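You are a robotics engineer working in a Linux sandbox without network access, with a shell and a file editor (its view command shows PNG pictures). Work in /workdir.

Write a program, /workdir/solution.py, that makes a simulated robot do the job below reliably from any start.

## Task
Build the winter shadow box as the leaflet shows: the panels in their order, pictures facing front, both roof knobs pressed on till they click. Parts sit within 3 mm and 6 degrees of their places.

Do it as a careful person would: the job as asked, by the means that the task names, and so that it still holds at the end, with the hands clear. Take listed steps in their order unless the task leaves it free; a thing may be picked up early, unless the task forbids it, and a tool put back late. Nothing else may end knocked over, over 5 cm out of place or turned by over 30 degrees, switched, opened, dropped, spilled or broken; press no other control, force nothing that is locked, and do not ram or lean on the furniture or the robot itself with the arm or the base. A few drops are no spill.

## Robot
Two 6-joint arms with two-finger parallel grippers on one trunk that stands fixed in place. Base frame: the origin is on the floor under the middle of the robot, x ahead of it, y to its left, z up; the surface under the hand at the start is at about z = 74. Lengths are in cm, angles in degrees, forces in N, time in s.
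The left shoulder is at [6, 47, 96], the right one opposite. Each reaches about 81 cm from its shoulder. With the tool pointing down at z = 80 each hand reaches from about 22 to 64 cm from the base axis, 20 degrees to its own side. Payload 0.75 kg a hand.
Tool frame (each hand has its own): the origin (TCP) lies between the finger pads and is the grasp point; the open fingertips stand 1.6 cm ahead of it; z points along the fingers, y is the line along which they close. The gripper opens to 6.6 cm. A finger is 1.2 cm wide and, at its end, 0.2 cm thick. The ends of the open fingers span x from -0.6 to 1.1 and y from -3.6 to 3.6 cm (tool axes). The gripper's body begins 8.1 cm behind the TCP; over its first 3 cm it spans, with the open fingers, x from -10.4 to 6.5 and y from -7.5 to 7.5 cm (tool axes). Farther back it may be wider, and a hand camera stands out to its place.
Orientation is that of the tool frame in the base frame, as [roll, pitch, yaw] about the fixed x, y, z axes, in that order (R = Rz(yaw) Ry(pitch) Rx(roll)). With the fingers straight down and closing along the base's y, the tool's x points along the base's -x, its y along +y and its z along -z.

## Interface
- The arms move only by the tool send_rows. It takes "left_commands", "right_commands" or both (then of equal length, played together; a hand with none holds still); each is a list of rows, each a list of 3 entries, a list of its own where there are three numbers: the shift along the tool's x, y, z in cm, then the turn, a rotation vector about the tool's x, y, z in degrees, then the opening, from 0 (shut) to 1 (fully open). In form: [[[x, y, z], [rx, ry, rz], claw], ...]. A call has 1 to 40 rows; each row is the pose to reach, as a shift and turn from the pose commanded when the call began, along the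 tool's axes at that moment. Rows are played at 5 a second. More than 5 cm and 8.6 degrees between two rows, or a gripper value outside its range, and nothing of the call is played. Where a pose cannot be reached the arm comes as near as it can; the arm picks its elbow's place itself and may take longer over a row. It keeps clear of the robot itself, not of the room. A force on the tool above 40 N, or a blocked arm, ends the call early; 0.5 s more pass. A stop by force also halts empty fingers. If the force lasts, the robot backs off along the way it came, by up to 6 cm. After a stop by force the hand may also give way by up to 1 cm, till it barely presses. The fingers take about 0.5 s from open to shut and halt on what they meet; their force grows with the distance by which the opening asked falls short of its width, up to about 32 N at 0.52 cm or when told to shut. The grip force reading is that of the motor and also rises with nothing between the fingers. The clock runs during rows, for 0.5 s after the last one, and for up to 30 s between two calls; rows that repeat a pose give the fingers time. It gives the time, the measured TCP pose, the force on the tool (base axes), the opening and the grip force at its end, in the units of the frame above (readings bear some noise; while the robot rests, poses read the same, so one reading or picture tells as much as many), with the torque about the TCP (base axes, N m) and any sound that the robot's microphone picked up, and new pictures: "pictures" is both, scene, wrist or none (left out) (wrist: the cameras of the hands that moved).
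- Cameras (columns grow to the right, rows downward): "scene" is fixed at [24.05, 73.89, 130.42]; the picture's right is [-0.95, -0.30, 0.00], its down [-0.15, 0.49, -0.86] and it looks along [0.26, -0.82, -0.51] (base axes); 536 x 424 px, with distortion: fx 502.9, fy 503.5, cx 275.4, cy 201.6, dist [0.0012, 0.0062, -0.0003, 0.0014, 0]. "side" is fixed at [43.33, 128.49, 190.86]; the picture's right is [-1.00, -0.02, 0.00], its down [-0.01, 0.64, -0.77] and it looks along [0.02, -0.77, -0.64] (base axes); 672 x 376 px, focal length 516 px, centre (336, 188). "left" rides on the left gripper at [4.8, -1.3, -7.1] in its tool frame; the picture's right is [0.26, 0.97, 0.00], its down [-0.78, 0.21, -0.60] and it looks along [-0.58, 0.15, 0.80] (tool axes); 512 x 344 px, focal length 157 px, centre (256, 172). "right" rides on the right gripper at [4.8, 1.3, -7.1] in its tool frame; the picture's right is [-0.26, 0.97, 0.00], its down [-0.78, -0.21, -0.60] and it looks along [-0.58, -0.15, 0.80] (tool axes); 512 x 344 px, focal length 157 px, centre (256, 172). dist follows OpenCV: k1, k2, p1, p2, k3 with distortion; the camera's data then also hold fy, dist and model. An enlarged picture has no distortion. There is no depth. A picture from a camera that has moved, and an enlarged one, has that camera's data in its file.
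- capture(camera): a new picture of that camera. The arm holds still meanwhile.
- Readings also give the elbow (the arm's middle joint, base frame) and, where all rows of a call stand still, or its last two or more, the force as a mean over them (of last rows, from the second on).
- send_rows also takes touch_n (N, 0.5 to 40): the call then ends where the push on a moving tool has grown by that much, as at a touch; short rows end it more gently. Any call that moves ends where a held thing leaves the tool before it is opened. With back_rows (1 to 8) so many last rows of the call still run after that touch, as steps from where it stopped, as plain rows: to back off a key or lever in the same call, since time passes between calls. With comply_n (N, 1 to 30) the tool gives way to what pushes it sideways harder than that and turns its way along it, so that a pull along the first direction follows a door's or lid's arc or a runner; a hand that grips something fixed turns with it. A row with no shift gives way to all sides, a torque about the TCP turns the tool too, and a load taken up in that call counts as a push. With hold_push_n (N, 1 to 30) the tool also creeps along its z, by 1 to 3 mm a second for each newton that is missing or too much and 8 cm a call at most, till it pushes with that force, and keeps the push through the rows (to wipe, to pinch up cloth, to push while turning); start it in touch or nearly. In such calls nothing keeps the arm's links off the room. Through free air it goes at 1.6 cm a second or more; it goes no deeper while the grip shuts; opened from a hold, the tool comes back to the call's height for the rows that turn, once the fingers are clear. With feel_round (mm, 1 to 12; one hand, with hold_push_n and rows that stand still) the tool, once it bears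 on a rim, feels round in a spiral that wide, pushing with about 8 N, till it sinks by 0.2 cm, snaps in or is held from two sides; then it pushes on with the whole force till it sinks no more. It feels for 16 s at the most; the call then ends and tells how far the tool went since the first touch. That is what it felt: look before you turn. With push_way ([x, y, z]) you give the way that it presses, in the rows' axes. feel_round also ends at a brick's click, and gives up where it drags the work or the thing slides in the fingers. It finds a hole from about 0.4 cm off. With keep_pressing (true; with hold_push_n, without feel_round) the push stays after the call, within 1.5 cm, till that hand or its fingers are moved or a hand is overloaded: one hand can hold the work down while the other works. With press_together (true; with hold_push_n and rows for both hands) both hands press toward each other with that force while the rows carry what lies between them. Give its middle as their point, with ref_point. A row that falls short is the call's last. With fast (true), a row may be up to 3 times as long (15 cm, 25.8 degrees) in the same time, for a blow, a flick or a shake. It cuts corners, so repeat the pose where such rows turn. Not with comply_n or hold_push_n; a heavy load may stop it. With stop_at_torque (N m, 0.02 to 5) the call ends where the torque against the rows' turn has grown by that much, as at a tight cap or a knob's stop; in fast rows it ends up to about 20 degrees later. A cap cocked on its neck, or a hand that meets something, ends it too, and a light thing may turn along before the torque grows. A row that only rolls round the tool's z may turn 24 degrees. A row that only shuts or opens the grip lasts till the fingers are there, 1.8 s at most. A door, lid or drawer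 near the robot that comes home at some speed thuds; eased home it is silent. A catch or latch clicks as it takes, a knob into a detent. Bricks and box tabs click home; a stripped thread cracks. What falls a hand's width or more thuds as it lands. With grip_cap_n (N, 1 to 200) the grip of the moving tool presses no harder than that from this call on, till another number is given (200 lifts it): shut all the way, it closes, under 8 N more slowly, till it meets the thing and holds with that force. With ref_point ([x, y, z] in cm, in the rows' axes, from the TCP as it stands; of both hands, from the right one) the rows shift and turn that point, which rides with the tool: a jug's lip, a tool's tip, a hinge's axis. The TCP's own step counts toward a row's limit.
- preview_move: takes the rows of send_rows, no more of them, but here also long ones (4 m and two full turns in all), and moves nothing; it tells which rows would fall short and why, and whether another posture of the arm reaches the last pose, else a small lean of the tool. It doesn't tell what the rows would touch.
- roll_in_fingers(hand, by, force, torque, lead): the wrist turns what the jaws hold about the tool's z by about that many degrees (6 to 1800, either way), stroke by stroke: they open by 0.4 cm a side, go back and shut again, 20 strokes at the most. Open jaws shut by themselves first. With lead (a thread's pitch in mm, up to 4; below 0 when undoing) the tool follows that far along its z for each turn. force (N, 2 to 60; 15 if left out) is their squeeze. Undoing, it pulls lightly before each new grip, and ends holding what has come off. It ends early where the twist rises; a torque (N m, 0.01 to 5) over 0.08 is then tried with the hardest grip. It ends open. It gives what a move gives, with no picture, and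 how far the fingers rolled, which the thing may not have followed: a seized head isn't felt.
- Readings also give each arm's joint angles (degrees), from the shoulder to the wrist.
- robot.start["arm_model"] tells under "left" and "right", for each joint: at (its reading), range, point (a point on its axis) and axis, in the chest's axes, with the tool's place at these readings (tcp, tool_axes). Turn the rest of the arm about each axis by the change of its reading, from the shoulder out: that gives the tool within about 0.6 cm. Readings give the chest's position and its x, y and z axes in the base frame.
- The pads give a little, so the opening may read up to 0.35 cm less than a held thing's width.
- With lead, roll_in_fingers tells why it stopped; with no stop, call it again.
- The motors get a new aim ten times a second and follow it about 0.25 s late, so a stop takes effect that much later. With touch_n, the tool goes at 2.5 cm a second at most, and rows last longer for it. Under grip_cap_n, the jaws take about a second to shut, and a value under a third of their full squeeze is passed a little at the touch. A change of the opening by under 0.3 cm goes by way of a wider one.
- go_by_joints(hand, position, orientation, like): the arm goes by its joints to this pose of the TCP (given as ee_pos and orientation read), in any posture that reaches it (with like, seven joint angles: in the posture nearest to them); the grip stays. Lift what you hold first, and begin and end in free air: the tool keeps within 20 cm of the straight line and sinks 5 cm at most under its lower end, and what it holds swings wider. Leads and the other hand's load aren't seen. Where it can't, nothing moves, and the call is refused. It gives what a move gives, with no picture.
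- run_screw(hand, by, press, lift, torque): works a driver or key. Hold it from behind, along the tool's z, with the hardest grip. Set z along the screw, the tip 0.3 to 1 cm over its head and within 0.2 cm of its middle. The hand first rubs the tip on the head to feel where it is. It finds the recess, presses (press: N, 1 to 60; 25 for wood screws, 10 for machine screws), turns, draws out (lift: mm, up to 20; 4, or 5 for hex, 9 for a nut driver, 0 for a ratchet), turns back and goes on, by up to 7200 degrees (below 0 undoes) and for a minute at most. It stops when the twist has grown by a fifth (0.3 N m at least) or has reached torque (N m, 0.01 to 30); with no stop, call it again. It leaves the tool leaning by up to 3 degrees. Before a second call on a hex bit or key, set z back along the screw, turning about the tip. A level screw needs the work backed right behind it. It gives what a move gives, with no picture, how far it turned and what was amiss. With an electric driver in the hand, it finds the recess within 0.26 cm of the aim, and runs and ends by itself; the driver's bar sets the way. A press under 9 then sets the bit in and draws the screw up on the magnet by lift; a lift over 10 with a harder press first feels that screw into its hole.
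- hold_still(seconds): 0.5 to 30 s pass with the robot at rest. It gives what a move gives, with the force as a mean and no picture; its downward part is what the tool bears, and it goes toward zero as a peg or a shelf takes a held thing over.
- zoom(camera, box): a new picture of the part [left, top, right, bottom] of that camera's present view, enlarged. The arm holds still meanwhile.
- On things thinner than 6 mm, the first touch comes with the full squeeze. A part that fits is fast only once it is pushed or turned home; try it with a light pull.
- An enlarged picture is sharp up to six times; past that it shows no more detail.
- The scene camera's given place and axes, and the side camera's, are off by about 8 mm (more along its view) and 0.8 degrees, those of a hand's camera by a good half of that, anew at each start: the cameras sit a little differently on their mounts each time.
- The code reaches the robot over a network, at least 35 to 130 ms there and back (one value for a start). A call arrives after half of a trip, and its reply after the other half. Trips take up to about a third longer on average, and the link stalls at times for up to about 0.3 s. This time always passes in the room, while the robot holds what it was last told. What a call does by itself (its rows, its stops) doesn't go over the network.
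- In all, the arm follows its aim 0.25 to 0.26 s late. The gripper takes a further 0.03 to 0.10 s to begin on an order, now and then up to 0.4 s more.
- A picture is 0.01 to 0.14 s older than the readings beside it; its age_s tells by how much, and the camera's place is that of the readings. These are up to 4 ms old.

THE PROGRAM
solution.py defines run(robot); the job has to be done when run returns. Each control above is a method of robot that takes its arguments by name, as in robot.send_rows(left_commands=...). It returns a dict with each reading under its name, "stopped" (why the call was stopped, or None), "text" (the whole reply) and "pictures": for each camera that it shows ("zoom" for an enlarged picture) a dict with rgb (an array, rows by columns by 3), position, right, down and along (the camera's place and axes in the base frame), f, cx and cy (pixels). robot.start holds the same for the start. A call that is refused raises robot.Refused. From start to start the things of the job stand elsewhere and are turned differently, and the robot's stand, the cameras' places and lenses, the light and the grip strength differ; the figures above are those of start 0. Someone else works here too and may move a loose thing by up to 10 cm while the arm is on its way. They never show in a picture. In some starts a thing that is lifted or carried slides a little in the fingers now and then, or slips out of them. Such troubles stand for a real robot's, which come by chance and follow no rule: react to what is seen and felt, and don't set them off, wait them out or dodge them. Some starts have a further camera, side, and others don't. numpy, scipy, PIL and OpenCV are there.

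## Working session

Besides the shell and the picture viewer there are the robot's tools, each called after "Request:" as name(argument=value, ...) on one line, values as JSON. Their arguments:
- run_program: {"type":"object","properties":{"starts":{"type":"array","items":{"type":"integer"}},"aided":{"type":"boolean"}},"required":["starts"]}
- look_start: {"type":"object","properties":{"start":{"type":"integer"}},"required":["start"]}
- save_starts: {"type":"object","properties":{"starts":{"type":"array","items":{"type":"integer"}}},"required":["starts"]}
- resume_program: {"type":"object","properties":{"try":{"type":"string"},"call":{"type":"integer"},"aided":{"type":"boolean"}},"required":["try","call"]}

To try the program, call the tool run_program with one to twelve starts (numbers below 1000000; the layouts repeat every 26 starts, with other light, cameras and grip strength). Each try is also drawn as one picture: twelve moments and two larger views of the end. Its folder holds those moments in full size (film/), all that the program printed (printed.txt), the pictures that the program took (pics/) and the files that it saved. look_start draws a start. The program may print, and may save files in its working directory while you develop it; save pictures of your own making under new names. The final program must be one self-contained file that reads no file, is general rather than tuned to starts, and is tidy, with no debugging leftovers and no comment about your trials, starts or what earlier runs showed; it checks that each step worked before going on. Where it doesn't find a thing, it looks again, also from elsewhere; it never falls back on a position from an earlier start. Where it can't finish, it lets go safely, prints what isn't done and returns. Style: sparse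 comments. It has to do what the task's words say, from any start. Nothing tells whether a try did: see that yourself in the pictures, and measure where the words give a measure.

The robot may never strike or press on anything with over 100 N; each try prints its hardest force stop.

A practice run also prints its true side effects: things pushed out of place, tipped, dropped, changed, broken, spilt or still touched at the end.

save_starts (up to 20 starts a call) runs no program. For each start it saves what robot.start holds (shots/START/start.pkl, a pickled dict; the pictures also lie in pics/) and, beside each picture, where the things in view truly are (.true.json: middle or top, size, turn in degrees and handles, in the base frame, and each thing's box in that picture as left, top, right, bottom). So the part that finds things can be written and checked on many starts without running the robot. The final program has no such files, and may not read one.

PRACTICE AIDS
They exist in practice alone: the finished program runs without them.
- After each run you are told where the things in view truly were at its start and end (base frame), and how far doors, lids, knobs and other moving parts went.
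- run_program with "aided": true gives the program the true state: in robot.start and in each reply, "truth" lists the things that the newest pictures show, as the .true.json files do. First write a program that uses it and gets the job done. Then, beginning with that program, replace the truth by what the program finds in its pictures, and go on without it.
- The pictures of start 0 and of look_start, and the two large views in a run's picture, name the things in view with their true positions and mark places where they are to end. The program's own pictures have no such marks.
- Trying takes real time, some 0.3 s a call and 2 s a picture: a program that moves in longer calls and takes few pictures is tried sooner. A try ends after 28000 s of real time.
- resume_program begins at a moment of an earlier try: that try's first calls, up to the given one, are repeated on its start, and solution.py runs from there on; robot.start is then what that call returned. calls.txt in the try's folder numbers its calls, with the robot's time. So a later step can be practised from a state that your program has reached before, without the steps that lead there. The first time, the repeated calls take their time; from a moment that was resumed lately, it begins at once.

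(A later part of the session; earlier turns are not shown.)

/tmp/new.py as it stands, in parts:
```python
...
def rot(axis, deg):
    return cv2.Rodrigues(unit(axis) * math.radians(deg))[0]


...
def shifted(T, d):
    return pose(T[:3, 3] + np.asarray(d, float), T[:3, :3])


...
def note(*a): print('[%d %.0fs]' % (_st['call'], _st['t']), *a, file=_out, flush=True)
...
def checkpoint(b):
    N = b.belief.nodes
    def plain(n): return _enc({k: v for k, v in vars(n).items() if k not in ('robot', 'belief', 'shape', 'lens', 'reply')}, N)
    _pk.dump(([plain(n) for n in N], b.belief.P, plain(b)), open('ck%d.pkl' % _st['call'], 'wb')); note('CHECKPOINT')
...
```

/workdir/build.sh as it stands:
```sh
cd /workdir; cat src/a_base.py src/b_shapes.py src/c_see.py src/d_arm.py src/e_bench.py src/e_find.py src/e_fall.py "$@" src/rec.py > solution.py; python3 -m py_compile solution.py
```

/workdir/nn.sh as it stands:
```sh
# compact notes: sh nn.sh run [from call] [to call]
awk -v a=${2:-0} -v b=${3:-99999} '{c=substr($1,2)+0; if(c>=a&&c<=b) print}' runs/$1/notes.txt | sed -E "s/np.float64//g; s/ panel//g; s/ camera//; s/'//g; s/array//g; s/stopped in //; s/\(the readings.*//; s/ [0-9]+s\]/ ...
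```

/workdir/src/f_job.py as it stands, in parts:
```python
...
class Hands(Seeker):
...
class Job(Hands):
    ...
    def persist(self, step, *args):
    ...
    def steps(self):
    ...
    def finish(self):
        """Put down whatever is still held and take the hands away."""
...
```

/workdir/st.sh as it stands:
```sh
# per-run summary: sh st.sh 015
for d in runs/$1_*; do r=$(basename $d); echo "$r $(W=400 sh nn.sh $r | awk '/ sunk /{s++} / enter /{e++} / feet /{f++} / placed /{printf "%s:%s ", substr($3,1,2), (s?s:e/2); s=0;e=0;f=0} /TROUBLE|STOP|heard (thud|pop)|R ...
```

Request:
run_program(starts=[317,343,369,395,324,327,328,335,349,353,354,359], aided=true)

```text
start 317: the program ran to its end; ended at 958 s after 499 calls; force stops 0; side effects: none; picture: runs/028_start317/film.png
truly, at the start (base frame, cm): grooved frame middle [49.8, -15.0, 81.3], turned 89.0 degrees; arch panel middle [59.8, 1.8, 79.6], turned -91.0 degrees; snowman panel middle [65.9, -32.7, 79.6], turned -91.0 degrees; fir panel middle [45.5, 2.0, 79.6], turned -91.0 degrees; cottage panel middle [52.1, -32.5, 79.6], turned -91.0 degrees; tower panel middle [66.5, 1.7, 79.6], turned -91.0 degrees; mountain panel middle [59.1, -32.6, 79.6], turned -91.0 degrees; sky panel middle [52.4, 1.9, 79.6], turned -91.0 degrees; roof board middle [56.0, -56.1, 75.6], turned 139.0 degrees; battery tea light middle [40.8, 17.8, 76.4], turned -60.0 degrees; battery tea light middle [68.6, -8.4, 76.4], turned 16.0 degrees; roof knob middle [45.8, -35.7, 75.6], turned -2.0 degrees; roof knob middle [43.7, -43.0, 75.6], turned 57.0 degrees; slotted kit board middle [55.3, -15.3, 75.1], turned -91.0 degrees
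truly, at the end (base frame, cm): grooved frame middle [29.7, -0.1, 80.7], turned -89.0 degrees; arch panel middle [21.7, -0.2, 80.8], turned -89.0 degrees; snowman panel middle [23.5, -0.1, 80.8], turned -89.0 degrees; fir panel middle [25.3, -0.1, 80.8], turned -89.0 degrees; cottage panel middle [27.1, -0.2, 80.8], turned -89.0 degrees; tower panel middle [28.9, -0.2, 80.8], turned -89.0 degrees; mountain panel middle [30.7, -0.1, 80.8], turned -89.0 degrees; sky panel middle [32.5, -0.1, 80.8], turned -89.0 degrees; roof board middle [27.1, -0.1, 87.0], turned 91.0 degrees; battery tea light middle [36.1, 4.0, 77.6], turned 105.0 degrees; battery tea light middle [36.3, -4.0, 77.6], turned -105.0 degrees; roof knob middle [27.0, 7.0, 87.4], turned -107.0 degrees; roof knob middle [27.2, -7.2, 87.4], turned -92.0 degrees; slotted kit board middle [55.3, -15.3, 75.1], turned -91.0 degrees
The shadow box is built.
cpu 141 wall 1944

start 343: the program ran to its end; ended at 955 s after 506 calls; force stops 3, the hardest at 40 N; side effects: none; picture: runs/028_start343/film.png
truly, at the start (base frame, cm): grooved frame middle [49.8, -15.0, 81.3], turned 89.0 degrees; arch panel middle [59.8, 1.8, 79.6], turned -91.0 degrees; snowman panel middle [65.9, -32.7, 79.6], turned -91.0 degrees; fir panel middle [45.5, 2.0, 79.6], turned -91.0 degrees; cottage panel middle [52.1, -32.5, 79.6], turned -91.0 degrees; tower panel middle [66.5, 1.7, 79.6], turned -91.0 degrees; mountain panel middle [59.1, -32.6, 79.6], turned -91.0 degrees; sky panel middle [52.4, 1.9, 79.6], turned -91.0 degrees; roof board middle [56.0, -56.1, 75.6], turned 139.0 degrees; battery tea light middle [40.8, 17.8, 76.4], turned -60.0 degrees; battery tea light middle [68.6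, -8.4, 76.4], turned 16.0 degrees; roof knob middle [45.8, -35.7, 75.6], turned -2.0 degrees; roof knob middle [43.7, -43.0, 75.6], turned 57.0 degrees; folded blue t-shirt middle [59.7, 65.1, 77.1], turned -89.0 degrees; folded blue t-shirt middle [60.7, 65.5, 75.0], turned -91.0 degrees; slotted kit board middle [55.3, -15.3, 75.1], turned -91.0 degrees
truly, at the end (base frame, cm): grooved frame middle [29.4, -0.3, 80.7], turned -88.0 degrees; arch panel middle [21.4, -0.6, 80.8], turned -88.0 degrees; snowman panel middle [23.3, -0.6, 80.8], turned -88.0 degrees; fir panel middle [25.0, -0.4, 80.8], turned -88.0 degrees; cottage panel middle [26.8, -0.5, 80.8], turned -88.0 degrees; tower panel middle [28.6, -0.4, 80.8], turned -88.0 degrees; mountain panel middle [30.4, -0.4, 80.8], turned -88.0 degrees; sky panel middle [32.3, -0.2, 80.8], turned -88.0 degrees; roof board middle [26.8, -0.4, 87.0], turned -88.0 degrees; battery tea light middle [35.7, 3.9, 77.6], turned 107.0 degrees; battery tea light middle [36.0, -4.1, 77.6], turned -89.0 degrees; roof knob middle [27.1, -7.5, 87.4], turned -120.0 degrees; roof knob middle [26.6, 6.7, 87.4], turned -93.0 degrees; slotted kit board middle [55.1, -15.2, 75.1], turned -90.0 degrees
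The shadow box is built.
cpu 144 wall 1915

start 369: the program ran to its end; ended at 1002 s after 517 calls; force stops 1, the hardest at 40 N; side effects: none; picture: runs/028_start369/film.png
truly, at the start (base frame, cm): grooved frame middle [49.8, -15.0, 81.3], turned 89.0 degrees; arch panel middle [59.8, 1.8, 79.6], turned -91.0 degrees; snowman panel middle [65.9, -32.7, 79.6], turned -91.0 degrees; fir panel middle [45.5, 2.0, 79.6], turned -91.0 degrees; cottage panel middle [52.1, -32.5, 79.6], turned -91.0 degrees; tower panel middle [66.5, 1.7, 79.6], turned -91.0 degrees; mountain panel middle [59.1, -32.6, 79.6], turned -91.0 degrees; sky panel middle [52.4, 1.9, 79.6], turned -91.0 degrees; roof board middle [55.9, -56.1, 75.6], turned 139.0 degrees; battery tea light middle [40.8, 17.8, 76.4], turned -60.0 degrees; battery tea light middle [68.6, -8.4, 76.4], turned 16.0 degrees; roof knob middle [45.8, -35.7, 75.6], turned -2.0 degrees; roof knob middle [43.7, -43.0, 75.6], turned 57.0 degrees; slotted kit board middle [55.3, -15.4, 75.1], turned -91.0 degrees
truly, at the end (base frame, cm): grooved frame middle [29.5, -0.1, 80.7], turned -90.0 degrees; arch panel middle [21.6, -0.1, 80.8], turned -90.0 degrees; snowman panel middle [23.3, -0.2, 80.8], turned -90.0 degrees; fir panel middle [25.1, -0.1, 80.8], turned -89.0 degrees; cottage panel middle [27.0, -0.2, 80.8], turned -90.0 degrees; tower panel middle [28.7, 0.0, 80.8], turned -89.0 degrees; mountain panel middle [30.5, -0.2, 80.8], turned -90.0 degrees; sky panel middle [32.3, -0.1, 80.8], turned -89.0 degrees; roof board middle [27.0, -0.2, 87.0], turned -90.0 degrees; battery tea light middle [36.0, 3.9, 77.6], turned -75.0 degrees; battery tea light middle [36.1,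 -4.0, 77.6], turned 151.0 degrees; roof knob middle [27.0, -7.2, 87.4], turned -107.0 degrees; roof knob middle [26.9, 7.0, 87.4], turned -96.0 degrees; slotted kit board middle [55.0, -15.1, 75.1], turned -90.0 degrees
The shadow box is built.
cpu 144 wall 2009

start 395: the program ran to its end; ended at 1002 s after 505 calls; force stops 0; side effects: none; picture: runs/028_start395/film.png
truly, at the start (base frame, cm): grooved frame middle [49.8, -15.0, 81.3], turned 89.0 degrees; arch panel middle [59.8, 1.8, 79.6], turned -91.0 degrees; snowman panel middle [65.9, -32.7, 79.6], turned -91.0 degrees; fir panel middle [45.5, 2.0, 79.6], turned -91.0 degrees; cottage panel middle [52.1, -32.5, 79.6], turned -91.0 degrees; tower panel middle [66.5, 1.7, 79.6], turned -91.0 degrees; mountain panel middle [59.1, -32.6, 79.6], turned -91.0 degrees; sky panel middle [52.4, 1.9, 79.6], turned -91.0 degrees; roof board middle [55.9, -56.1, 75.6], turned 139.0 degrees; battery tea light middle [40.8, 17.8, 76.4], turned -60.0 degrees; battery tea light middle [68.6, -8.4, 76.4], turned 16.0 degrees; roof knob middle [45.8, -35.7, 75.6], turned -2.0 degrees; roof knob middle [43.7, -43.0, 75.6], turned 57.0 degrees; slotted kit board middle [55.3, -15.4, 75.1], turned -91.0 degrees
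truly, at the end (base frame, cm): grooved frame middle [29.6, -0.3, 80.7], turned -89.0 degrees; arch panel middle [21.6, -0.5, 80.8], turned -89.0 degrees; snowman panel middle [23.4, -0.4, 80.8], turned -89.0 degrees; fir panel middle [25.2, -0.3, 80.8], turned -89.0 degrees; cottage panel middle [27.0, -0.3, 80.8], turned -89.0 degrees; tower panel middle [28.8, -0.3, 80.8], turned -89.0 degrees; mountain panel middle [30.6, -0.2, 80.8], turned -89.0 degrees; sky panel middle [32.4, -0.2, 80.8], turned -89.0 degrees; roof board middle [26.9, -0.4, 87.0], turned -89.0 degrees; battery tea light middle [35.9, 3.9, 77.6], turned -75.0 degrees; battery tea light middle [36.2, -4.1, 77.6], turned -91.0 degrees; roof knob middle [27.2, -7.4, 87.4], turned -120.0 degrees; roof knob middle [26.8, 6.8, 87.4], turned -93.0 degrees; slotted kit board middle [55.3, -15.4, 75.1], turned -91.0 degrees
The shadow box is built.
cpu 143 wall 2053

start 324: the program ran to its end; ended at 972 s after 512 calls; force stops 0; side effects: none; picture: runs/028_start324/film.png
truly, at the start (base frame, cm): grooved frame middle [57.1, -7.1, 81.3], turned -91.0 degrees; arch panel middle [60.0, 10.1, 79.6], turned -91.0 degrees; snowman panel middle [66.1, -24.4, 79.6], turned -91.0 degrees; fir panel middle [45.8, 10.3, 79.6], turned -91.0 degrees; cottage panel middle [52.3, -24.2, 79.6], turned -91.0 degrees; tower panel middle [66.8, 10.0, 79.6], turned -91.0 degrees; mountain panel middle [59.3, -24.3, 79.6], turned -91.0 degrees; sky panel middle [52.6, 10.2, 79.6], turned -91.0 degrees; roof board middle [63.0, -46.8, 75.7], turned 53.0 degrees; battery tea light middle [48.4, 30.8, 76.4], turned -174.0 degrees; battery tea light middle [67.7, 25.2, 76.4], turned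 166.0 degrees; roof knob middle [45.0, -27.2, 75.6], turned -169.0 degrees; roof knob middle [44.6, -33.9, 75.6], turned 89.0 degrees; slotted kit board middle [55.5, -7.0, 75.1], turned -91.0 degrees
truly, at the end (base frame, cm): grooved frame middle [30.0, -0.6, 80.7], turned -89.0 degrees; arch panel middle [22.0, -0.7, 80.8], turned -89.0 degrees; snowman panel middle [23.7, -0.6, 80.8], turned -89.0 degrees; fir panel middle [25.6, -0.6, 80.8], turned -89.0 degrees; cottage panel middle [27.4, -0.7, 80.8], turned -89.0 degrees; tower panel middle [29.2, -0.6, 80.8], turned -89.0 degrees; mountain panel middle [31.0, -0.6, 80.8], turned -89.0 degrees; sky panel middle [32.8, -0.6, 80.8], turned -89.0 degrees; roof board middle [27.4, -0.7, 87.0], turned 90.0 degrees; battery tea light middle [36.4, 3.5, 77.6], turned 158.0 degrees; battery tea light middle [36.5, -4.5, 77.6], turned 72.0 degrees; roof knob middle [27.5, -7.7, 87.4], turned 70.0 degrees
The shadow box is built.
cpu 146 wall 2001

start 327: the program ran to its end; ended at 964 s after 516 calls; force stops 0; side effects: none; picture: runs/028_start327/film.png
truly, at the start (base frame, cm): grooved frame middle [44.0, -11.1, 81.1], turned -81.0 degrees; arch panel middle [64.7, 10.2, 79.6], turned -90.0 degrees; snowman panel middle [71.3, -24.2, 79.6], turned -90.0 degrees; fir panel middle [50.5, 10.2, 79.6], turned -90.0 degrees; cottage panel middle [57.5, -24.2, 79.6], turned -90.0 degrees; tower panel middle [71.5, 10.2, 79.6], turned -90.0 degrees; mountain panel middle [64.5, -24.2, 79.6], turned -90.0 degrees; sky panel middle [57.3, 10.2, 79.6], turned -90.0 degrees; roof board middle [58.3, -44.8, 75.7], turned 16.0 degrees; battery tea light middle [51.9, 20.6, 76.4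], turned 19.0 degrees; battery tea light middle [63.2, 37.2, 75.8], turned -76.0 degrees; roof knob middle [50.4, -27.8, 75.6], turned -107.0 degrees; roof knob middle [49.9, -32.4, 75.6], turned 135.0 degrees; folded blue t-shirt middle [64.7, 70.0, 77.1], turned -89.0 degrees; folded blue t-shirt middle [65.7, 70.4, 75.0], turned -91.0 degrees; slotted kit board middle [60.5, -7.0, 75.1], turned -90.0 degrees
truly, at the end (base frame, cm): grooved frame middle [31.6, -0.3, 80.7], turned -90.0 degrees; arch panel middle [23.6, -0.1, 80.8], turned -90.0 degrees; snowman panel middle [25.4, -0.3, 80.8], turned -90.0 degrees; fir panel middle [27.2, -0.2, 80.8], turned -90.0 degrees; cottage panel middle [29.0, -0.3, 80.8], turned -90.0 degrees; tower panel middle [30.8, -0.3, 80.8], turned -90.0 degrees; mountain panel middle [32.6, -0.4, 80.8], turned -90.0 degrees; sky panel middle [34.4, -0.3, 80.8], turned -91.0 degrees; roof board middle [29.0, -0.3, 87.0], turned 90.0 degrees; battery tea light middle [38.1, 3.6, 77.6], turned -86.0 degrees; battery tea light middle [38.0, -4.4, 77.6], turned 163.0 degrees; roof knob middle [29.0, -7.4, 87.4], turned 132.0 degrees; roof knob middle [29.1, 6.8, 87.4], turned 30.0 degrees
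The shadow box is built.
cpu 152 wall 1974

start 328: the program ran to its end; ended at 970 s after 512 calls; force stops 0; side effects: none; picture: runs/028_start328/film.png
truly, at the start (base frame, cm): grooved frame middle [45.3, -11.4, 81.1], turned 99.0 degrees; arch panel middle [64.7, 10.2, 79.6], turned -90.0 degrees; snowman panel middle [71.3, -24.2, 79.6], turned -90.0 degrees; fir panel middle [50.5, 10.2, 79.6], turned -90.0 degrees; cottage panel middle [57.5, -24.2, 79.6], turned -90.0 degrees; tower panel middle [71.5, 10.2, 79.6], turned -90.0 degrees; mountain panel middle [64.5, -24.2, 79.6], turned -90.0 degrees; sky panel middle [57.3, 10.2, 79.6], turned -90.0 degrees; roof board middle [64.8, -44.8, 75.7], turned -80.0 degrees; battery tea light middle [55.2, 34.0, 75.8], turned 120.0 degrees; battery tea light middle [47.9, 32.6, 76.2], turned -122.0 degrees; roof knob middle [50.0, -26.0, 75.6], turned 90.0 degrees; roof knob middle [50.0, -34.0, 75.6], turned 90.0 degrees; slotted kit board middle [60.5, -7.0, 75.1], turned -90.0 degrees
truly, at the end (base frame, cm): grooved frame middle [30.7, 0.1, 80.7], turned -88.0 degrees; arch panel middle [22.7, -0.2, 80.8], turned -88.0 degrees; snowman panel middle [24.5, -0.1, 80.8], turned -88.0 degrees; fir panel middle [26.2, 0.0, 80.8], turned -88.0 degrees; cottage panel middle [28.1, -0.1, 80.8], turned -88.0 degrees; tower panel middle [29.8, 0.0, 80.8], turned -88.0 degrees; mountain panel middle [31.7, 0.2, 80.8], turned -88.0 degrees; sky panel middle [33.5, 0.2, 80.8], turned -88.0 degrees; roof board middle [28.0, 0.0, 87.0], turned 92.0 degrees; battery tea light middle [37.3, -3.6, 77.6], turned -43.0 degrees; battery tea light middle [37.0, 4.3, 77.6], turned 30.0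 degrees; roof knob middle [28.3, -7.1, 87.4], turned -28.0 degrees; roof knob middle [27.8, 7.1, 87.4], turned -60.0 degrees
The shadow box is built.
cpu 143 wall 2043

start 335: the program ran to its end; ended at 1115 s after 570 calls; force stops 1, the hardest at 40 N; side effects: none; picture: runs/028_start335/film.png
truly, at the start (base frame, cm): grooved frame middle [39.2, -6.7, 81.1], turned 94.0 degrees; arch panel middle [64.0, 12.8, 79.6], turned -89.0 degrees; snowman panel middle [71.3, -21.5, 79.6], turned -89.0 degrees; fir panel middle [49.8, 12.5, 79.6], turned -89.0 degrees; cottage panel middle [57.5, -21.8, 79.6], turned -89.0 degrees; tower panel middle [70.8, 12.9, 79.6], turned -89.0 degrees; mountain panel middle [64.5, -21.6, 79.6], turned -89.0 degrees; sky panel middle [56.6, 12.6, 79.6], turned -89.0 degrees; roof board middle [57.2, -43.5, 75.7], turned 159.0 degrees; battery tea light middle [52.0, 30.5, 76.4], turned 4.0 degrees; battery tea light middle [71.9, 29.5, 76.4], turned -24.0 degrees; roof knob middle [51.0, -22.5, 75.6], turned 178.0 degrees; roof knob middle [50.2, -31.7, 75.6], turned 91.0 degrees; slotted kit board middle [60.2, -4.5, 75.1], turned -89.0 degrees
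truly, at the end (base frame, cm): grooved frame middle [31.1, -0.4, 80.7], turned -90.0 degrees; arch panel middle [23.1, -0.4, 80.8], turned -90.0 degrees; snowman panel middle [24.9, -0.3, 80.8], turned -90.0 degrees; fir panel middle [26.7, -0.4, 80.8], turned -90.0 degrees; cottage panel middle [28.6, -0.3, 80.8], turned -90.0 degrees; tower panel middle [30.3, -0.4, 80.8], turned -90.0 degrees; mountain panel middle [32.1, -0.4, 80.8], turned -90.0 degrees; sky panel middle [33.9, -0.4, 80.8], turned -90.0 degrees; roof board middle [28.6, -0.4, 87.0], turned -90.0 degrees; battery tea light middle [37.6, 3.6, 77.6], turned -10.0 degrees; battery tea light middle [37.5, -4.4, 77.6], turned -131.0 degrees; roof knob middle [28.5, 6.7, 87.4], turned -36.0 degrees; roof knob middle [28.5, -7.5, 87.4], turned -15.0 degrees
The shadow box is built.
cpu 191 wall 2218

start 349: the program ran to its end; ended at 957 s after 522 calls; force stops 1, the hardest at 40 N; side effects: none; picture: runs/028_start349/film.png
truly, at the start (base frame, cm): grooved frame middle [61.9, -7.2, 81.3], turned -84.0 degrees; arch panel middle [59.7, 10.2, 79.6], turned -90.0 degrees; snowman panel middle [66.3, -24.2, 79.6], turned -90.0 degrees; fir panel middle [45.5, 10.2, 79.6], turned -90.0 degrees; cottage panel middle [52.5, -24.2, 79.6], turned -90.0 degrees; tower panel middle [66.5, 10.2, 79.6], turned -90.0 degrees; mountain panel middle [59.5, -24.2, 79.6], turned -90.0 degrees; sky panel middle [52.3, 10.2, 79.6], turned -90.0 degrees; roof board middle [68.7, -45.4, 75.7], turned 85.0 degrees; battery tea light middle [41.2, -4.5, 76.4], turned -89.0 degrees; battery tea light middle [30.0, 4.7, 75.8], turned -38.0 degrees; roof knob middle [44.9, -27.1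, 75.6], turned 86.0 degrees; roof knob middle [45.0, -34.0, 75.6], turned 90.0 degrees; slotted kit board middle [55.5, -7.0, 75.1], turned -90.0 degrees
truly, at the end (base frame, cm): grooved frame middle [30.3, 0.7, 80.7], turned -91.0 degrees; arch panel middle [22.3, 0.8, 80.8], turned -91.0 degrees; snowman panel middle [24.1, 0.7, 80.8], turned -91.0 degrees; fir panel middle [25.8, 0.7, 80.8], turned -91.0 degrees; cottage panel middle [27.6, 0.7, 80.8], turned -91.0 degrees; tower panel middle [29.4, 0.7, 80.8], turned -91.0 degrees; mountain panel middle [31.3, 0.7, 80.8], turned -91.0 degrees; sky panel middle [33.1, 0.7, 80.8], turned -91.0 degrees; roof board middle [27.7, 0.7, 87.0], turned 89.0 degrees; battery tea light middle [36.8, 4.6, 77.6], turned 15.0 degrees; battery tea light middle [36.6, -3.4, 77.6], turned -145.0 degrees; roof knob middle [27.6, -6.4, 87.4], turned -37.0 degrees; roof knob middle [27.8, 7.8, 87.4], turned -64.0 degrees
The shadow box is built.
cpu 156 wall 1998

start 353: the program ran to its end; ended at 885 s after 483 calls; force stops 0; side effects: none; picture: runs/028_start353/film.png
truly, at the start (base frame, cm): grooved frame middle [44.0, -11.1, 81.1], turned -81.0 degrees; arch panel middle [64.7, 10.2, 79.6], turned -90.0 degrees; snowman panel middle [71.3, -24.2, 79.6], turned -90.0 degrees; fir panel middle [50.5, 10.2, 79.6], turned -90.0 degrees; cottage panel middle [57.5, -24.2, 79.6], turned -90.0 degrees; tower panel middle [71.5, 10.2, 79.6], turned -90.0 degrees; mountain panel middle [64.5, -24.2, 79.6], turned -90.0 degrees; sky panel middle [57.3, 10.2, 79.6], turned -90.0 degrees; roof board middle [58.3, -44.8, 75.7], turned 16.0 degrees; battery tea light middle [51.9, 20.6, 76.4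], turned 19.0 degrees; battery tea light middle [63.2, 37.2, 75.8], turned -76.0 degrees; roof knob middle [50.4, -27.8, 75.6], turned -107.0 degrees; roof knob middle [49.9, -32.4, 75.6], turned 135.0 degrees; slotted kit board middle [60.5, -7.0, 75.1], turned -90.0 degrees
truly, at the end (base frame, cm): grooved frame middle [31.8, 0.0, 80.7], turned -91.0 degrees; arch panel middle [23.7, 0.0, 80.8], turned -91.0 degrees; snowman panel middle [25.6, 0.1, 80.8], turned -91.0 degrees; fir panel middle [27.4, 0.0, 80.8], turned -91.0 degrees; cottage panel middle [29.1, 0.0, 80.8], turned -91.0 degrees; tower panel middle [30.9, -0.1, 80.8], turned -90.0 degrees; mountain panel middle [32.8, -0.1, 80.8], turned -91.0 degrees; sky panel middle [34.6, -0.1, 80.8], turned -91.0 degrees; roof board middle [29.1, 0.0, 87.0], turned 89.0 degrees; battery tea light middle [38.2, 3.9, 77.6], turned -87.0 degrees; battery tea light middle [38.3, -4.1, 77.6], turned -122.0 degrees; roof knob middle [29.1, -7.1, 87.4], turned 131.0 degrees; roof knob middle [29.2, 7.1, 87.4], turned 29.0 degrees
The shadow box is built.
cpu 143 wall 1856

start 354: the program ran to its end; ended at 1050 s after 555 calls; force stops 0; side effects: none; picture: runs/028_start354/film.png
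truly, at the start (base frame, cm): grooved frame middle [45.3, -11.4, 81.1], turned 99.0 degrees; arch panel middle [64.7, 10.2, 79.6], turned -90.0 degrees; snowman panel middle [71.3, -24.2, 79.6], turned -90.0 degrees; fir panel middle [50.5, 10.2, 79.6], turned -90.0 degrees; cottage panel middle [57.5, -24.2, 79.6], turned -90.0 degrees; tower panel middle [71.5, 10.2, 79.6], turned -90.0 degrees; mountain panel middle [64.5, -24.2, 79.6], turned -90.0 degrees; sky panel middle [57.3, 10.2, 79.6], turned -90.0 degrees; roof board middle [64.8, -44.8, 75.7], turned -80.0 degrees; battery tea light middle [55.2, 34.0, 75.8], turned 120.0 degrees; battery tea light middle [47.9, 32.6, 76.2], turned -122.0 degrees; roof knob middle [50.0, -26.0, 75.6], turned 90.0 degrees; roof knob middle [50.0, -34.0, 75.6], turned 90.0 degrees; slotted kit board middle [60.5, -7.0, 75.1], turned -90.0 degrees
truly, at the end (base frame, cm): grooved frame middle [30.5, 0.0, 80.7], turned -89.0 degrees; arch panel middle [22.5, -0.1, 80.8], turned -89.0 degrees; snowman panel middle [24.3, 0.0, 80.8], turned -89.0 degrees; fir panel middle [26.1, 0.0, 80.8], turned -89.0 degrees; cottage panel middle [27.8, 0.1, 80.8], turned -89.0 degrees; tower panel middle [29.6, 0.0, 80.8], turned -89.0 degrees; mountain panel middle [31.4, 0.1, 80.8], turned -89.0 degrees; sky panel middle [33.2, 0.1, 80.8], turned -89.0 degrees; roof board middle [27.9, 0.0, 87.0], turned 91.0 degrees; battery tea light middle [37.0, -3.8, 77.6], turned -93.0 degrees; battery tea light middle [36.8, 4.2, 77.6], turned 37.0 degrees; roof knob middle [28.0, -7.1, 87.4], turned -29.0 degrees; roof knob middle [27.7, 7.1, 87.4], turned -63.0 degrees
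The shadow box is built.
cpu 176 wall 2081

start 359: the program ran to its end; ended at 1023 s after 536 calls; force stops 0; side effects: none; picture: runs/028_start359/film.png
truly, at the start (base frame, cm): grooved frame middle [57.1, -2.0, 81.3], turned -90.0 degrees; arch panel middle [59.7, 15.2, 79.6], turned -90.0 degrees; snowman panel middle [66.3, -19.2, 79.6], turned -90.0 degrees; fir panel middle [45.5, 15.2, 79.6], turned -90.0 degrees; cottage panel middle [52.5, -19.2, 79.6], turned -90.0 degrees; tower panel middle [66.5, 15.2, 79.6], turned -90.0 degrees; mountain panel middle [59.5, -19.2, 79.6], turned -90.0 degrees; sky panel middle [52.3, 15.2, 79.6], turned -90.0 degrees; roof board middle [58.6, -38.2, 75.7], turned -103.0 degrees; battery tea light middle [35.5, -2.9, 75.8], turned 141.0 degrees; battery tea light middle [34.7, 5.3, 75.8], turned 14.0 degrees; roof knob middle [45.0, -21.0, 75.6], turned 90.0 degrees; roof knob middle [45.0, -29.0, 75.6], turned 90.0 degrees; slotted kit board middle [55.5, -2.0, 75.1], turned -90.0 degrees
truly, at the end (base frame, cm): grooved frame middle [30.0, -0.2, 80.7], turned -90.0 degrees; arch panel middle [22.0, -0.3, 80.8], turned -90.0 degrees; snowman panel middle [23.8, -0.2, 80.8], turned -90.0 degrees; fir panel middle [25.6, -0.2, 80.8], turned -90.0 degrees; cottage panel middle [27.4, -0.2, 80.8], turned -90.0 degrees; tower panel middle [29.2, -0.2, 80.8], turned -90.0 degrees; mountain panel middle [31.0, -0.3, 80.8], turned -90.0 degrees; sky panel middle [32.8, -0.2, 80.8], turned -90.0 degrees; roof board middle [27.3, -0.3, 87.0], turned -90.0 degrees; battery tea light middle [36.4, 3.8, 77.6], turned -117.0 degrees; battery tea light middle [36.4, -4.1, 77.6], turned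 -90.0 degrees; roof knob middle [27.3, 6.9, 87.4], turned -15.0 degrees; roof knob middle [27.4, -7.3, 87.4], turned -37.0 degrees
The shadow box is built.
cpu 175 wall 2040
```

```bash
cd /workdir && cp -r src bak/src_028; sh st.sh 028 | cut -c1-200; python3 v/sinks.py 028; for s in 343 369 335 349; do echo == $s; grep -B3 -A2 "STOP" runs/028_start$s/notes.txt | cut -c1-190; done
```

```text
028_start317 te:1 te:1 sk:1 mo:1 to:1 co:1 fi:1 sn:1 ar:1 ro:1 kn:1 kn:1 
028_start324 te:1 te:1 sk:1 mo:1 to:1 co:1 fi:1 sn:1 ar:1 ro:1 kn:1 kn:1 
028_start327 te:2 te:1 sk:1 mo:1 to:1 co:1 fi:1 sn:1 ar:1 ro:1 kn:1 kn:1 
028_start328 te:1 te:1 sk:1 mo:1 to:1 co:1 fi:1 sn:1 ar:1 ro:1 kn:1 kn:1 
028_start335 [57 STOP row 6 right hand : the force on the tool] te:1 te:1 sk:1 mo:1 to:1 co:1 fi:1 sn:1 ar:1 ro:1 kn:1 kn:1 
028_start343 te:1 te:1 sk:1 mo:1 [222 STOP row 4 left hand : the force on the tool] [224 STOP row 3 left hand : the force on the tool] [225 STOP row 9 left hand : the force on the tool] to:1 co:1 fi:1
028_start349 [82 STOP row 3 right hand : the force on the tool] te:1 te:1 sk:1 mo:1 to:1 co:1 fi:1 sn:1 ar:1 ro:1 kn:1 kn:1 
028_start353 te:1 te:1 sk:1 mo:1 to:1 co:1 fi:1 sn:1 ar:1 ro:1 kn:1 kn:1 
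028_start354 te:3 [126 STOP row 28 left hand : the held thing left ] [126 SOUND heard thud] [126 TROUBLE the tea light has slipped from the f] te:1 sk:1 mo:1 to:1 co:1 fi:1 sn:1 ar:1 ro:1 kn:1 kn:1 
028_start359 te:1 te:1 sk:1 mo:1 to:1 co:1 fi:1 sn:1 ar:1 [422 STOP row 20 right hand : the held thing left] [422 TROUBLE the roof has slipped from the finger] ro:1 kn:1 kn:1 
028_start369 te:1 [102 TROUBLE the tea light is not where it was] te:1 sk:1 mo:1 to:1 co:1 fi:1 sn:1 [368 STOP row 4 left hand : the force on the tool] ar:1 ro:1 kn:1 kn:1 
028_start395 te:1 te:1 sk:1 mo:1 to:1 co:1 fi:1 sn:1 ar:1 ro:1 kn:1 kn:1 
tea light 24 Counter({1: 22, 2: 1, 3: 1})
 by tilt {0: [(1, 1), (3, 1)], 8: [(1, 8), (2, 1)], 16: [(1, 9)], 24: [(1, 3)], 35: [(1, 1)]}
   {'d': '028_start354', 'name': 'tea light', 'arm': 'left', 'cost': 2.2, 'tilt': 0, 'n': 3, 'w': ' 35 50 29', 'ok': True}
roof 12 Counter({1: 12})
 by tilt {0: [(1, 4)], 11: [(1, 7)], 30: [(1, 1)]}
knob 24 Counter({1: 24})
 by tilt {0: [(1, 12)], 16: [(1, 12)]}
== 343
[218 432s] gap 0.48 [-20.03   9.33   4.64] 29.7
[220 435s] press 0 [0.01 0.04 0.01] [ 18.9  -7.3 -10.7] 0.48   
[221 436s] press 3.0 [ 0.19 -0.49  1.72] [ 6.6 -2.4 -9.2] 0.48    
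[222 437s] STOP stopped in row 4 (left hand): the force on the tool passed its limit at 40 N (the readings are from after the stop); the commanded pose is now the mea
[222 437s] press 3.0 [-0.2  -0.48  2.06] [-19.1   8.2   0.5] 0.44     
[224 439s] STOP stopped in row 3 (left hand): the force on the tool passed its limit at 40 N (the readings are from after the stop); the commanded pose is now the mea
[224 439s] rise 2.3 [-0.19 -0.06  0.08] [-18.5   7.2   0.6] 0.42
[225 442s] STOP stopped in row 9 (left hand): the force on the tool passed its limit at 40 N (the readings are from after the stop); the commanded pose is now the mea
[225 442s] rise 2.3 [-0.64 -0.38  0.63] [ 2.4 -1.2 -0.2] 0.3
[226 444s] rise 2.3 [ 0.1  -0.16  5.49] [17.5 -7.6 -5.8] 0.14
== 369
[364 705s] gap 0.49 [19.07 -9.48 -2.22] 32.6
[366 708s] press 0 [-0.18 -0.05  0.1 ] [10.4 -3.3 -4.4] 0.49   
[367 709s] press 3.0 [ 0.12 -0.15  0.89] [ -0.4   1.1 -11.7] 0.45    
[368 711s] STOP stopped in row 4 (left hand): the force on the tool passed its limit at 40 N (the readings are from after the stop); the commanded pose is now the mea
[368 711s] press 3.0 [-0.02 -0.15  0.93] [-12.6   5.3   0.4] 0.45     
[370 714s] rise 3.8 [0.16 0.07 4.34] [-4.5  2.1 -7.2] 0.17
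== 335
[54 149s]  carried [-0.01 -0.34  0.57 -0.9   0.28 -1.39] [ 4.7 14.2 -1.6] 1.9
[55 153s]  carried [ 0.07 -0.26  0.32 -0.59 -0.33 -1.87] [-13.9 -15.5   6.4] 2.52
[56 156s]  carried [ 0.1   0.89  0.33  0.95  0.38 -0.82] [ -6.8 -10.9   6.1] 2.35
[57 158s] STOP stopped in row 6 (right hand): the force on the tool passed its limit at 40 N (the readings are from after the stop); the commanded pose is now the me
[62 164s]   look right camera {'frame': 0.67} 
[62 164s] frame ('|', array([32.5, -0.5, 80.7]), -105, 'T', [34.1, -0.7, 80.7], -104.0, 0)
== 349
[79 172s]  carried [ 0.3  -0.66 -1.32 -1.29 -0.94  0.28] [  7.9   4.9 -12.9] 1.78
[80 174s]  carried [ 0.15 -0.53 -1.07 -1.02 -0.79  0.56] [  7.7   6.1 -14.4] 1.78
[81 175s]  carried [ 0.18 -0.46 -0.98 -0.89 -0.88  0.6 ] [  6.9   5.4 -16.2] 1.78
[82 176s] STOP stopped in row 3 (right hand): the force on the tool passed its limit at 40 N (the readings are from after the stop); the commanded pose is now the me
[83 178s]  carried [-0.15  0.5   0.56  0.71  0.54 -0.61] [ 16.5  13.8 -11.6] 1.78
[84 180s]  carried [-0.2   0.33  0.26  0.89  0.29  0.02] [ 11.6  13.9 -12. ] 1.78
```

View /workdir/runs/028_start324/film.png

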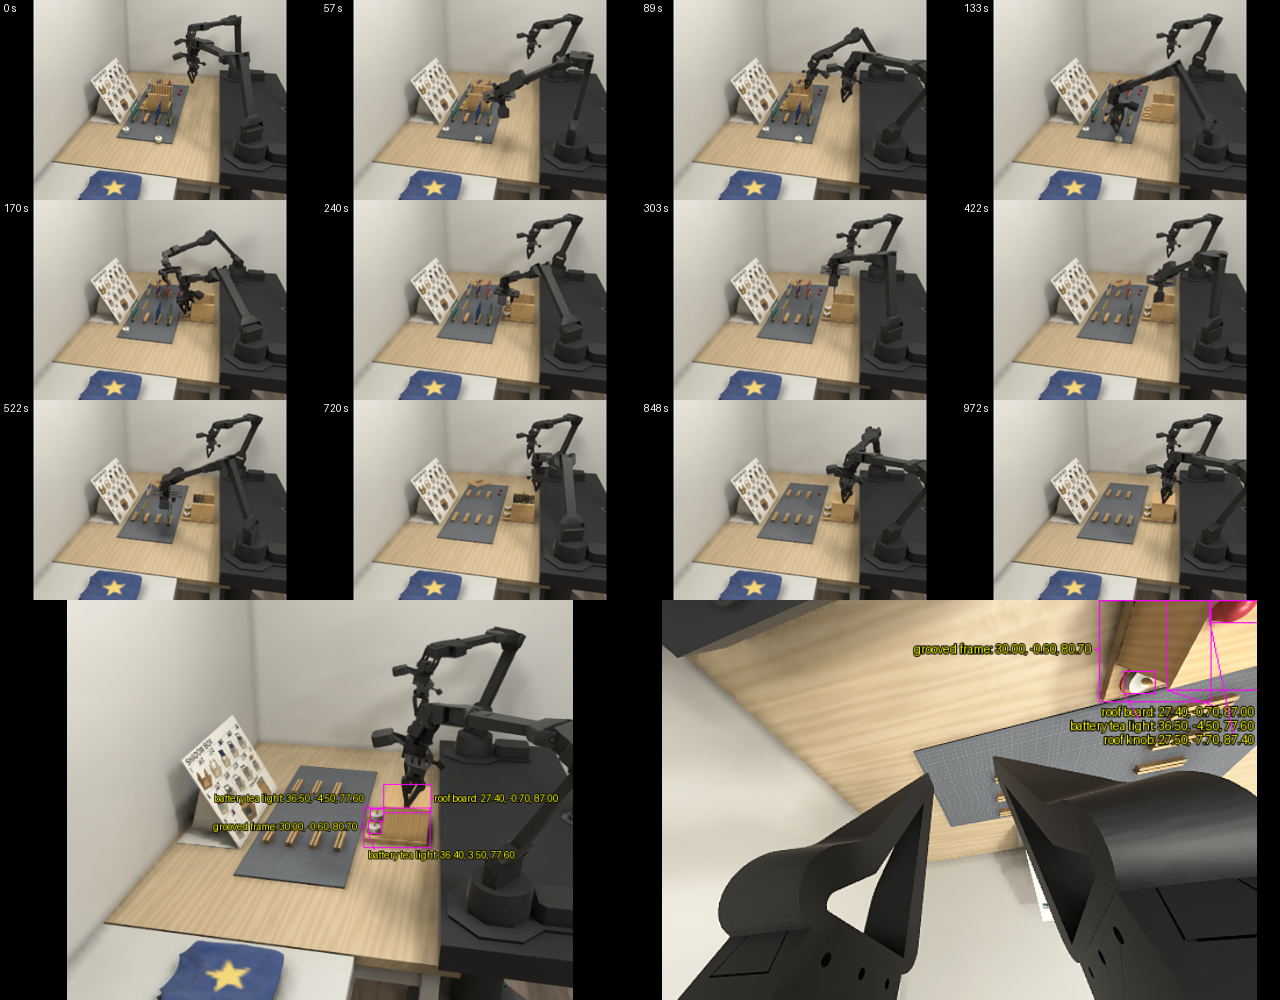

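```bash
cd /workdir && grep "placed knob" runs/028_start324/notes.txt | cut -c1-220; for s in 354 359; do echo == $s; grep -B4 -A22 "held thing left" runs/028_start$s/notes.txt | grep -v tumble | cut -c1-170; done; head -20 src/x_exp2.py
```

```text
[476 899s] placed knob [ 0.    0.    0.06 -0.22  0.31 -0.  ] ('|', array([27.4,  6.6, 87.3]), -149, 'T', [27.3, 6.5, 87.4], -63.0, 0) ('|', array([30.1, -0.5, 80.6]), -89, 'T', [30.0, -0.6, 80.7], -89.0, 0)
[510 962s] placed knob [0.01 0.05 0.1  1.1  0.54 0.01] ('|', array([27.5, -7.6, 87.3]), -119, 'T', [27.5, -7.7, 87.4], 70.0, 0) ('|', array([30. , -0.5, 80.6]), -89, 'T', [30.0, -0.6, 80.7], -89.0, 0)
== 354
[120 256s]   look left camera {'board': 0.81, 'tea light': 0.9} 
[123 261s] reach tea light [ 0.07 -0.01 -0.04]
[124 263s] gap 3.52 [ 3.85 -1.59 -0.63] 25.9
[125 265s] rise 2.6 [0.02 0.07 2.48] [ 3.2 -1.  -7.5] 3.52
[126 272s] STOP stopped in row 28 (left hand): the held thing left the tool; the commanded pose is now the measured one
[126 272s] SOUND heard thud
[126 272s] TROUBLE the tea light has slipped from the fingers
[131 279s]   look left camera {'board': 0.69, 'frame': 0.56, 'roof': 0.59, 'sky panel': 0.67, 'mountain panel': 0.5, 'tower panel': 0.76, 'cottage panel': 0.65, 'fir pane
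[134 285s]   look left camera {'board': 0.5, 'frame': 0.81, 'sky panel': 0.62, 'mountain panel': 0.71, 'tower panel': 0.92, 'cottage panel': 0.91, 'fir panel': 0.66, 'sno
[135 285s] spotted tea light [-0.22  0.01  0.98] ('|', array([44.3, 14.7, 76.5]), -142, 'T', [44.0, 14.7, 76.2], -118.0, 12)
[135 285s] choose tea light ('left', np.float64(2.4), array([-0.79, -0.29,  2.31]), array([ 0.26,  0.09, -0.96]), 0, array([-34., -41.,  82., -18.,  40., -78.]))
[137 298s]   look left camera {'board': 0.7, 'fir panel': 0.76, 'tea light': 0.91} 
[139 301s]   look left camera {'board': 0.73, 'fir panel': 0.72, 'tea light': 0.9} 
[141 305s] reach tea light [-0.03  0.02 -0.09]
[142 306s] gap 3.52 [-9.27  6.25  3.61] 26.1
[143 308s] rise 2.8 [0.08 0.09 2.67] [-0.1  0.3 -7.7] 3.52
[144 308s]   look left camera {'board': 0.82, 'tea light': 0.78} 
[144 308s] snug 3.52 [-0.    0.01  0.   -0.38 -0.7   0.57]
[145 313s] watch 35 35 34
[147 317s]   look right camera {'frame': 0.83, 'tea light': 0.56} 
[148 317s]   look left camera {'tea light': 0.73} MISSED ['frame']
== 359
[417 786s]   look right camera {'board': 0.81, 'roof': 0.94} 
[419 790s] reach roof [-0.06  0.11  0.03]
[420 791s] gap 1.53 [-14.24  -3.45   4.28] 21.0
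[421 793s] rise 2.7 [0.06 0.06 2.36] [ 6.4  1.8 -9.2] 1.53
[422 798s] STOP stopped in row 20 (right hand): the held thing left the tool; the commanded pose is now the measured one
[422 798s] TROUBLE the roof has slipped from the fingers
[427 806s]   look right camera {'board': 0.84, 'frame': 0.77, 'sky panel': 0.7, 'mountain panel': 0.68, 'tea light': 0.45, 'knob': 0.95} MISSED ['tower panel']
[429 810s]   look right camera {'board': 0.82, 'frame': 0.78, 'sky panel': 0.58, 'mountain panel': 0.95, 'tea light': 0.68, 'knob': 0.94} 
[430 810s] spotted roof [ 0.23 -0.08  0.97] ('|', array([43.2, -6.9, 77.3]), -108, 'T', [43.7, -7.0, 77.3], -108.0, 14)
[430 810s] choose roof ('right', np.float64(0.8), array([ 0.69, -0.  ,  2.51]), array([-0.17,  0.  , -0.98]), 0, array([ 42., -29.,  56.,  14.,  61., 142.]))
[432 827s]   look right camera {'board': 0.83, 'frame': 0.78, 'roof': 0.9, 'tea light': 0.63} MISSED ['sky panel']
[434 830s]   look right camera {'board': 0.8, 'frame': 0.73, 'roof': 0.89, 'tea light': 0.64} MISSED ['sky panel']
[436 835s] reach roof [-0.05 -0.08 -0.11]
[437 836s] gap 1.53 [-8.89 -8.78  4.15] 21.1
[438 840s] rise 4.6 [-0.11  0.06  4.23] [ 2.2  1.3 -8.4] 1.53
[439 840s]   look right camera {'frame': 0.97, 'roof': 0.9, 'sky panel': 0.96} 
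[439 840s] snug 1.53 [-0.22 -0.03  0.19  0.09  0.36  0.  ]
[440 845s] watch 35 40 25
[442 849s]   look left camera {'frame': 0.81, 'roof': 0.92, 'sky panel': 0.41, 'tea light': 0.75} 
[443 849s]   look right camera {'roof': 0.9} 
[443 849s] sink [0.04 0.09 4.53 0.04 0.12 4.53] ('|', array([26.9,  0. , 91.6]), -90, 'T', [27.5, -0.2, 91.5], -90.0, 1) ('|', array([29.4,  0. , 80.8]), -90, 'T', [30.0,
def run(robot):
    b=Job(robot); B=b.belief; rng=np.random.default_rng(1)
    from_truth(b,robot.start['truth'])
    for arm in b.arms: b.calibrate(arm)
    arm=b.right; out={}
    def err(G): return apply(arm.T,TIPS)-apply(G,TIPS)
    for name,G0 in (('far',tips_at((27.4,7,87),facing((.1,.27,-.96),Y))),('near',tips_at((30,-2,97),facing((0,.57,-.82),Y)))):
        b.travel(arm,shifted(G0,(0,0,3))); arm.glide(G0); arm.glide(G0)
        for scheme in ('jump','ease.3','ease.12','uni.4','uni.2'):
            E=[]
            for i in range(7):
                G=shifted(G0,rng.uniform(-.15,.15,3))
                if scheme=='jump': arm.glide(G)
                elif scheme[0]=='e': arm.glide(G,ease=float(scheme[4:]))
                else:
                    q=arm.joints(G,arm.q); d=q-arm.joints(shifted(G,(0,0,1)),arm.q); d=np.sign(d)*np.maximum(np.abs(d),np.radians(.35))
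                    arm.play([q-d],learn=False,hold=0); n=int(1/float(scheme[3:]))+1
                    arm.play([q-d*s for s in np.linspace(1,0,n+1)[1:]],ease=.3)
                E.append(err(G)); note(name,scheme,E[-1],np.degrees(arm.q-arm.joints(G,arm.q)))
            note('SERVO',name,scheme,np.sqrt(np.mean(np.square(E[1:]),0)))
```

```bash
cd /workdir && cat > src/x_exp6.py <<'EOF'

# dev only: lights, roof and knobs with a biased aim
_sink = Hands.sink
_r6 = np.random.default_rng()
def _sink6(self, arm, place, *a):
    bias = rot(Z, _r6.uniform(0, 360)) @ (0.3, 0, 0); note('BIAS', arm.held.name, bias)
    return _sink(self, arm, shifted(place, bias), *a)
Hands.sink = _sink6
def run(robot):
    job = Job(robot)
    for step in job.steps():
        if 'panel' in step[0]: continue
        checkpoint(job); note('STEP', step[0])
        if _st['call'] > 750: break
        try: job.persist(*step[1:])
        except Trouble as t:
            print('FAILED', step[0], t); note('FAILED', step[0], t); break
    job.finish()
EOF
sh build.sh src/f_job.py src/x_exp6.py && python3 fake.py 2 BIAS TROUBLE FAILED
```

```text
cpu 4 wall 4
[2763s]BIAStealight[0.120.270.]
[49112s]BIAStealight[-0.22-0.20.]
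[70155s]BIASroof[-0.010.30.]
[94202s]BIASknob[-0.23-0.190.]
[112241s]BIASknob[-0.140.260.]
```

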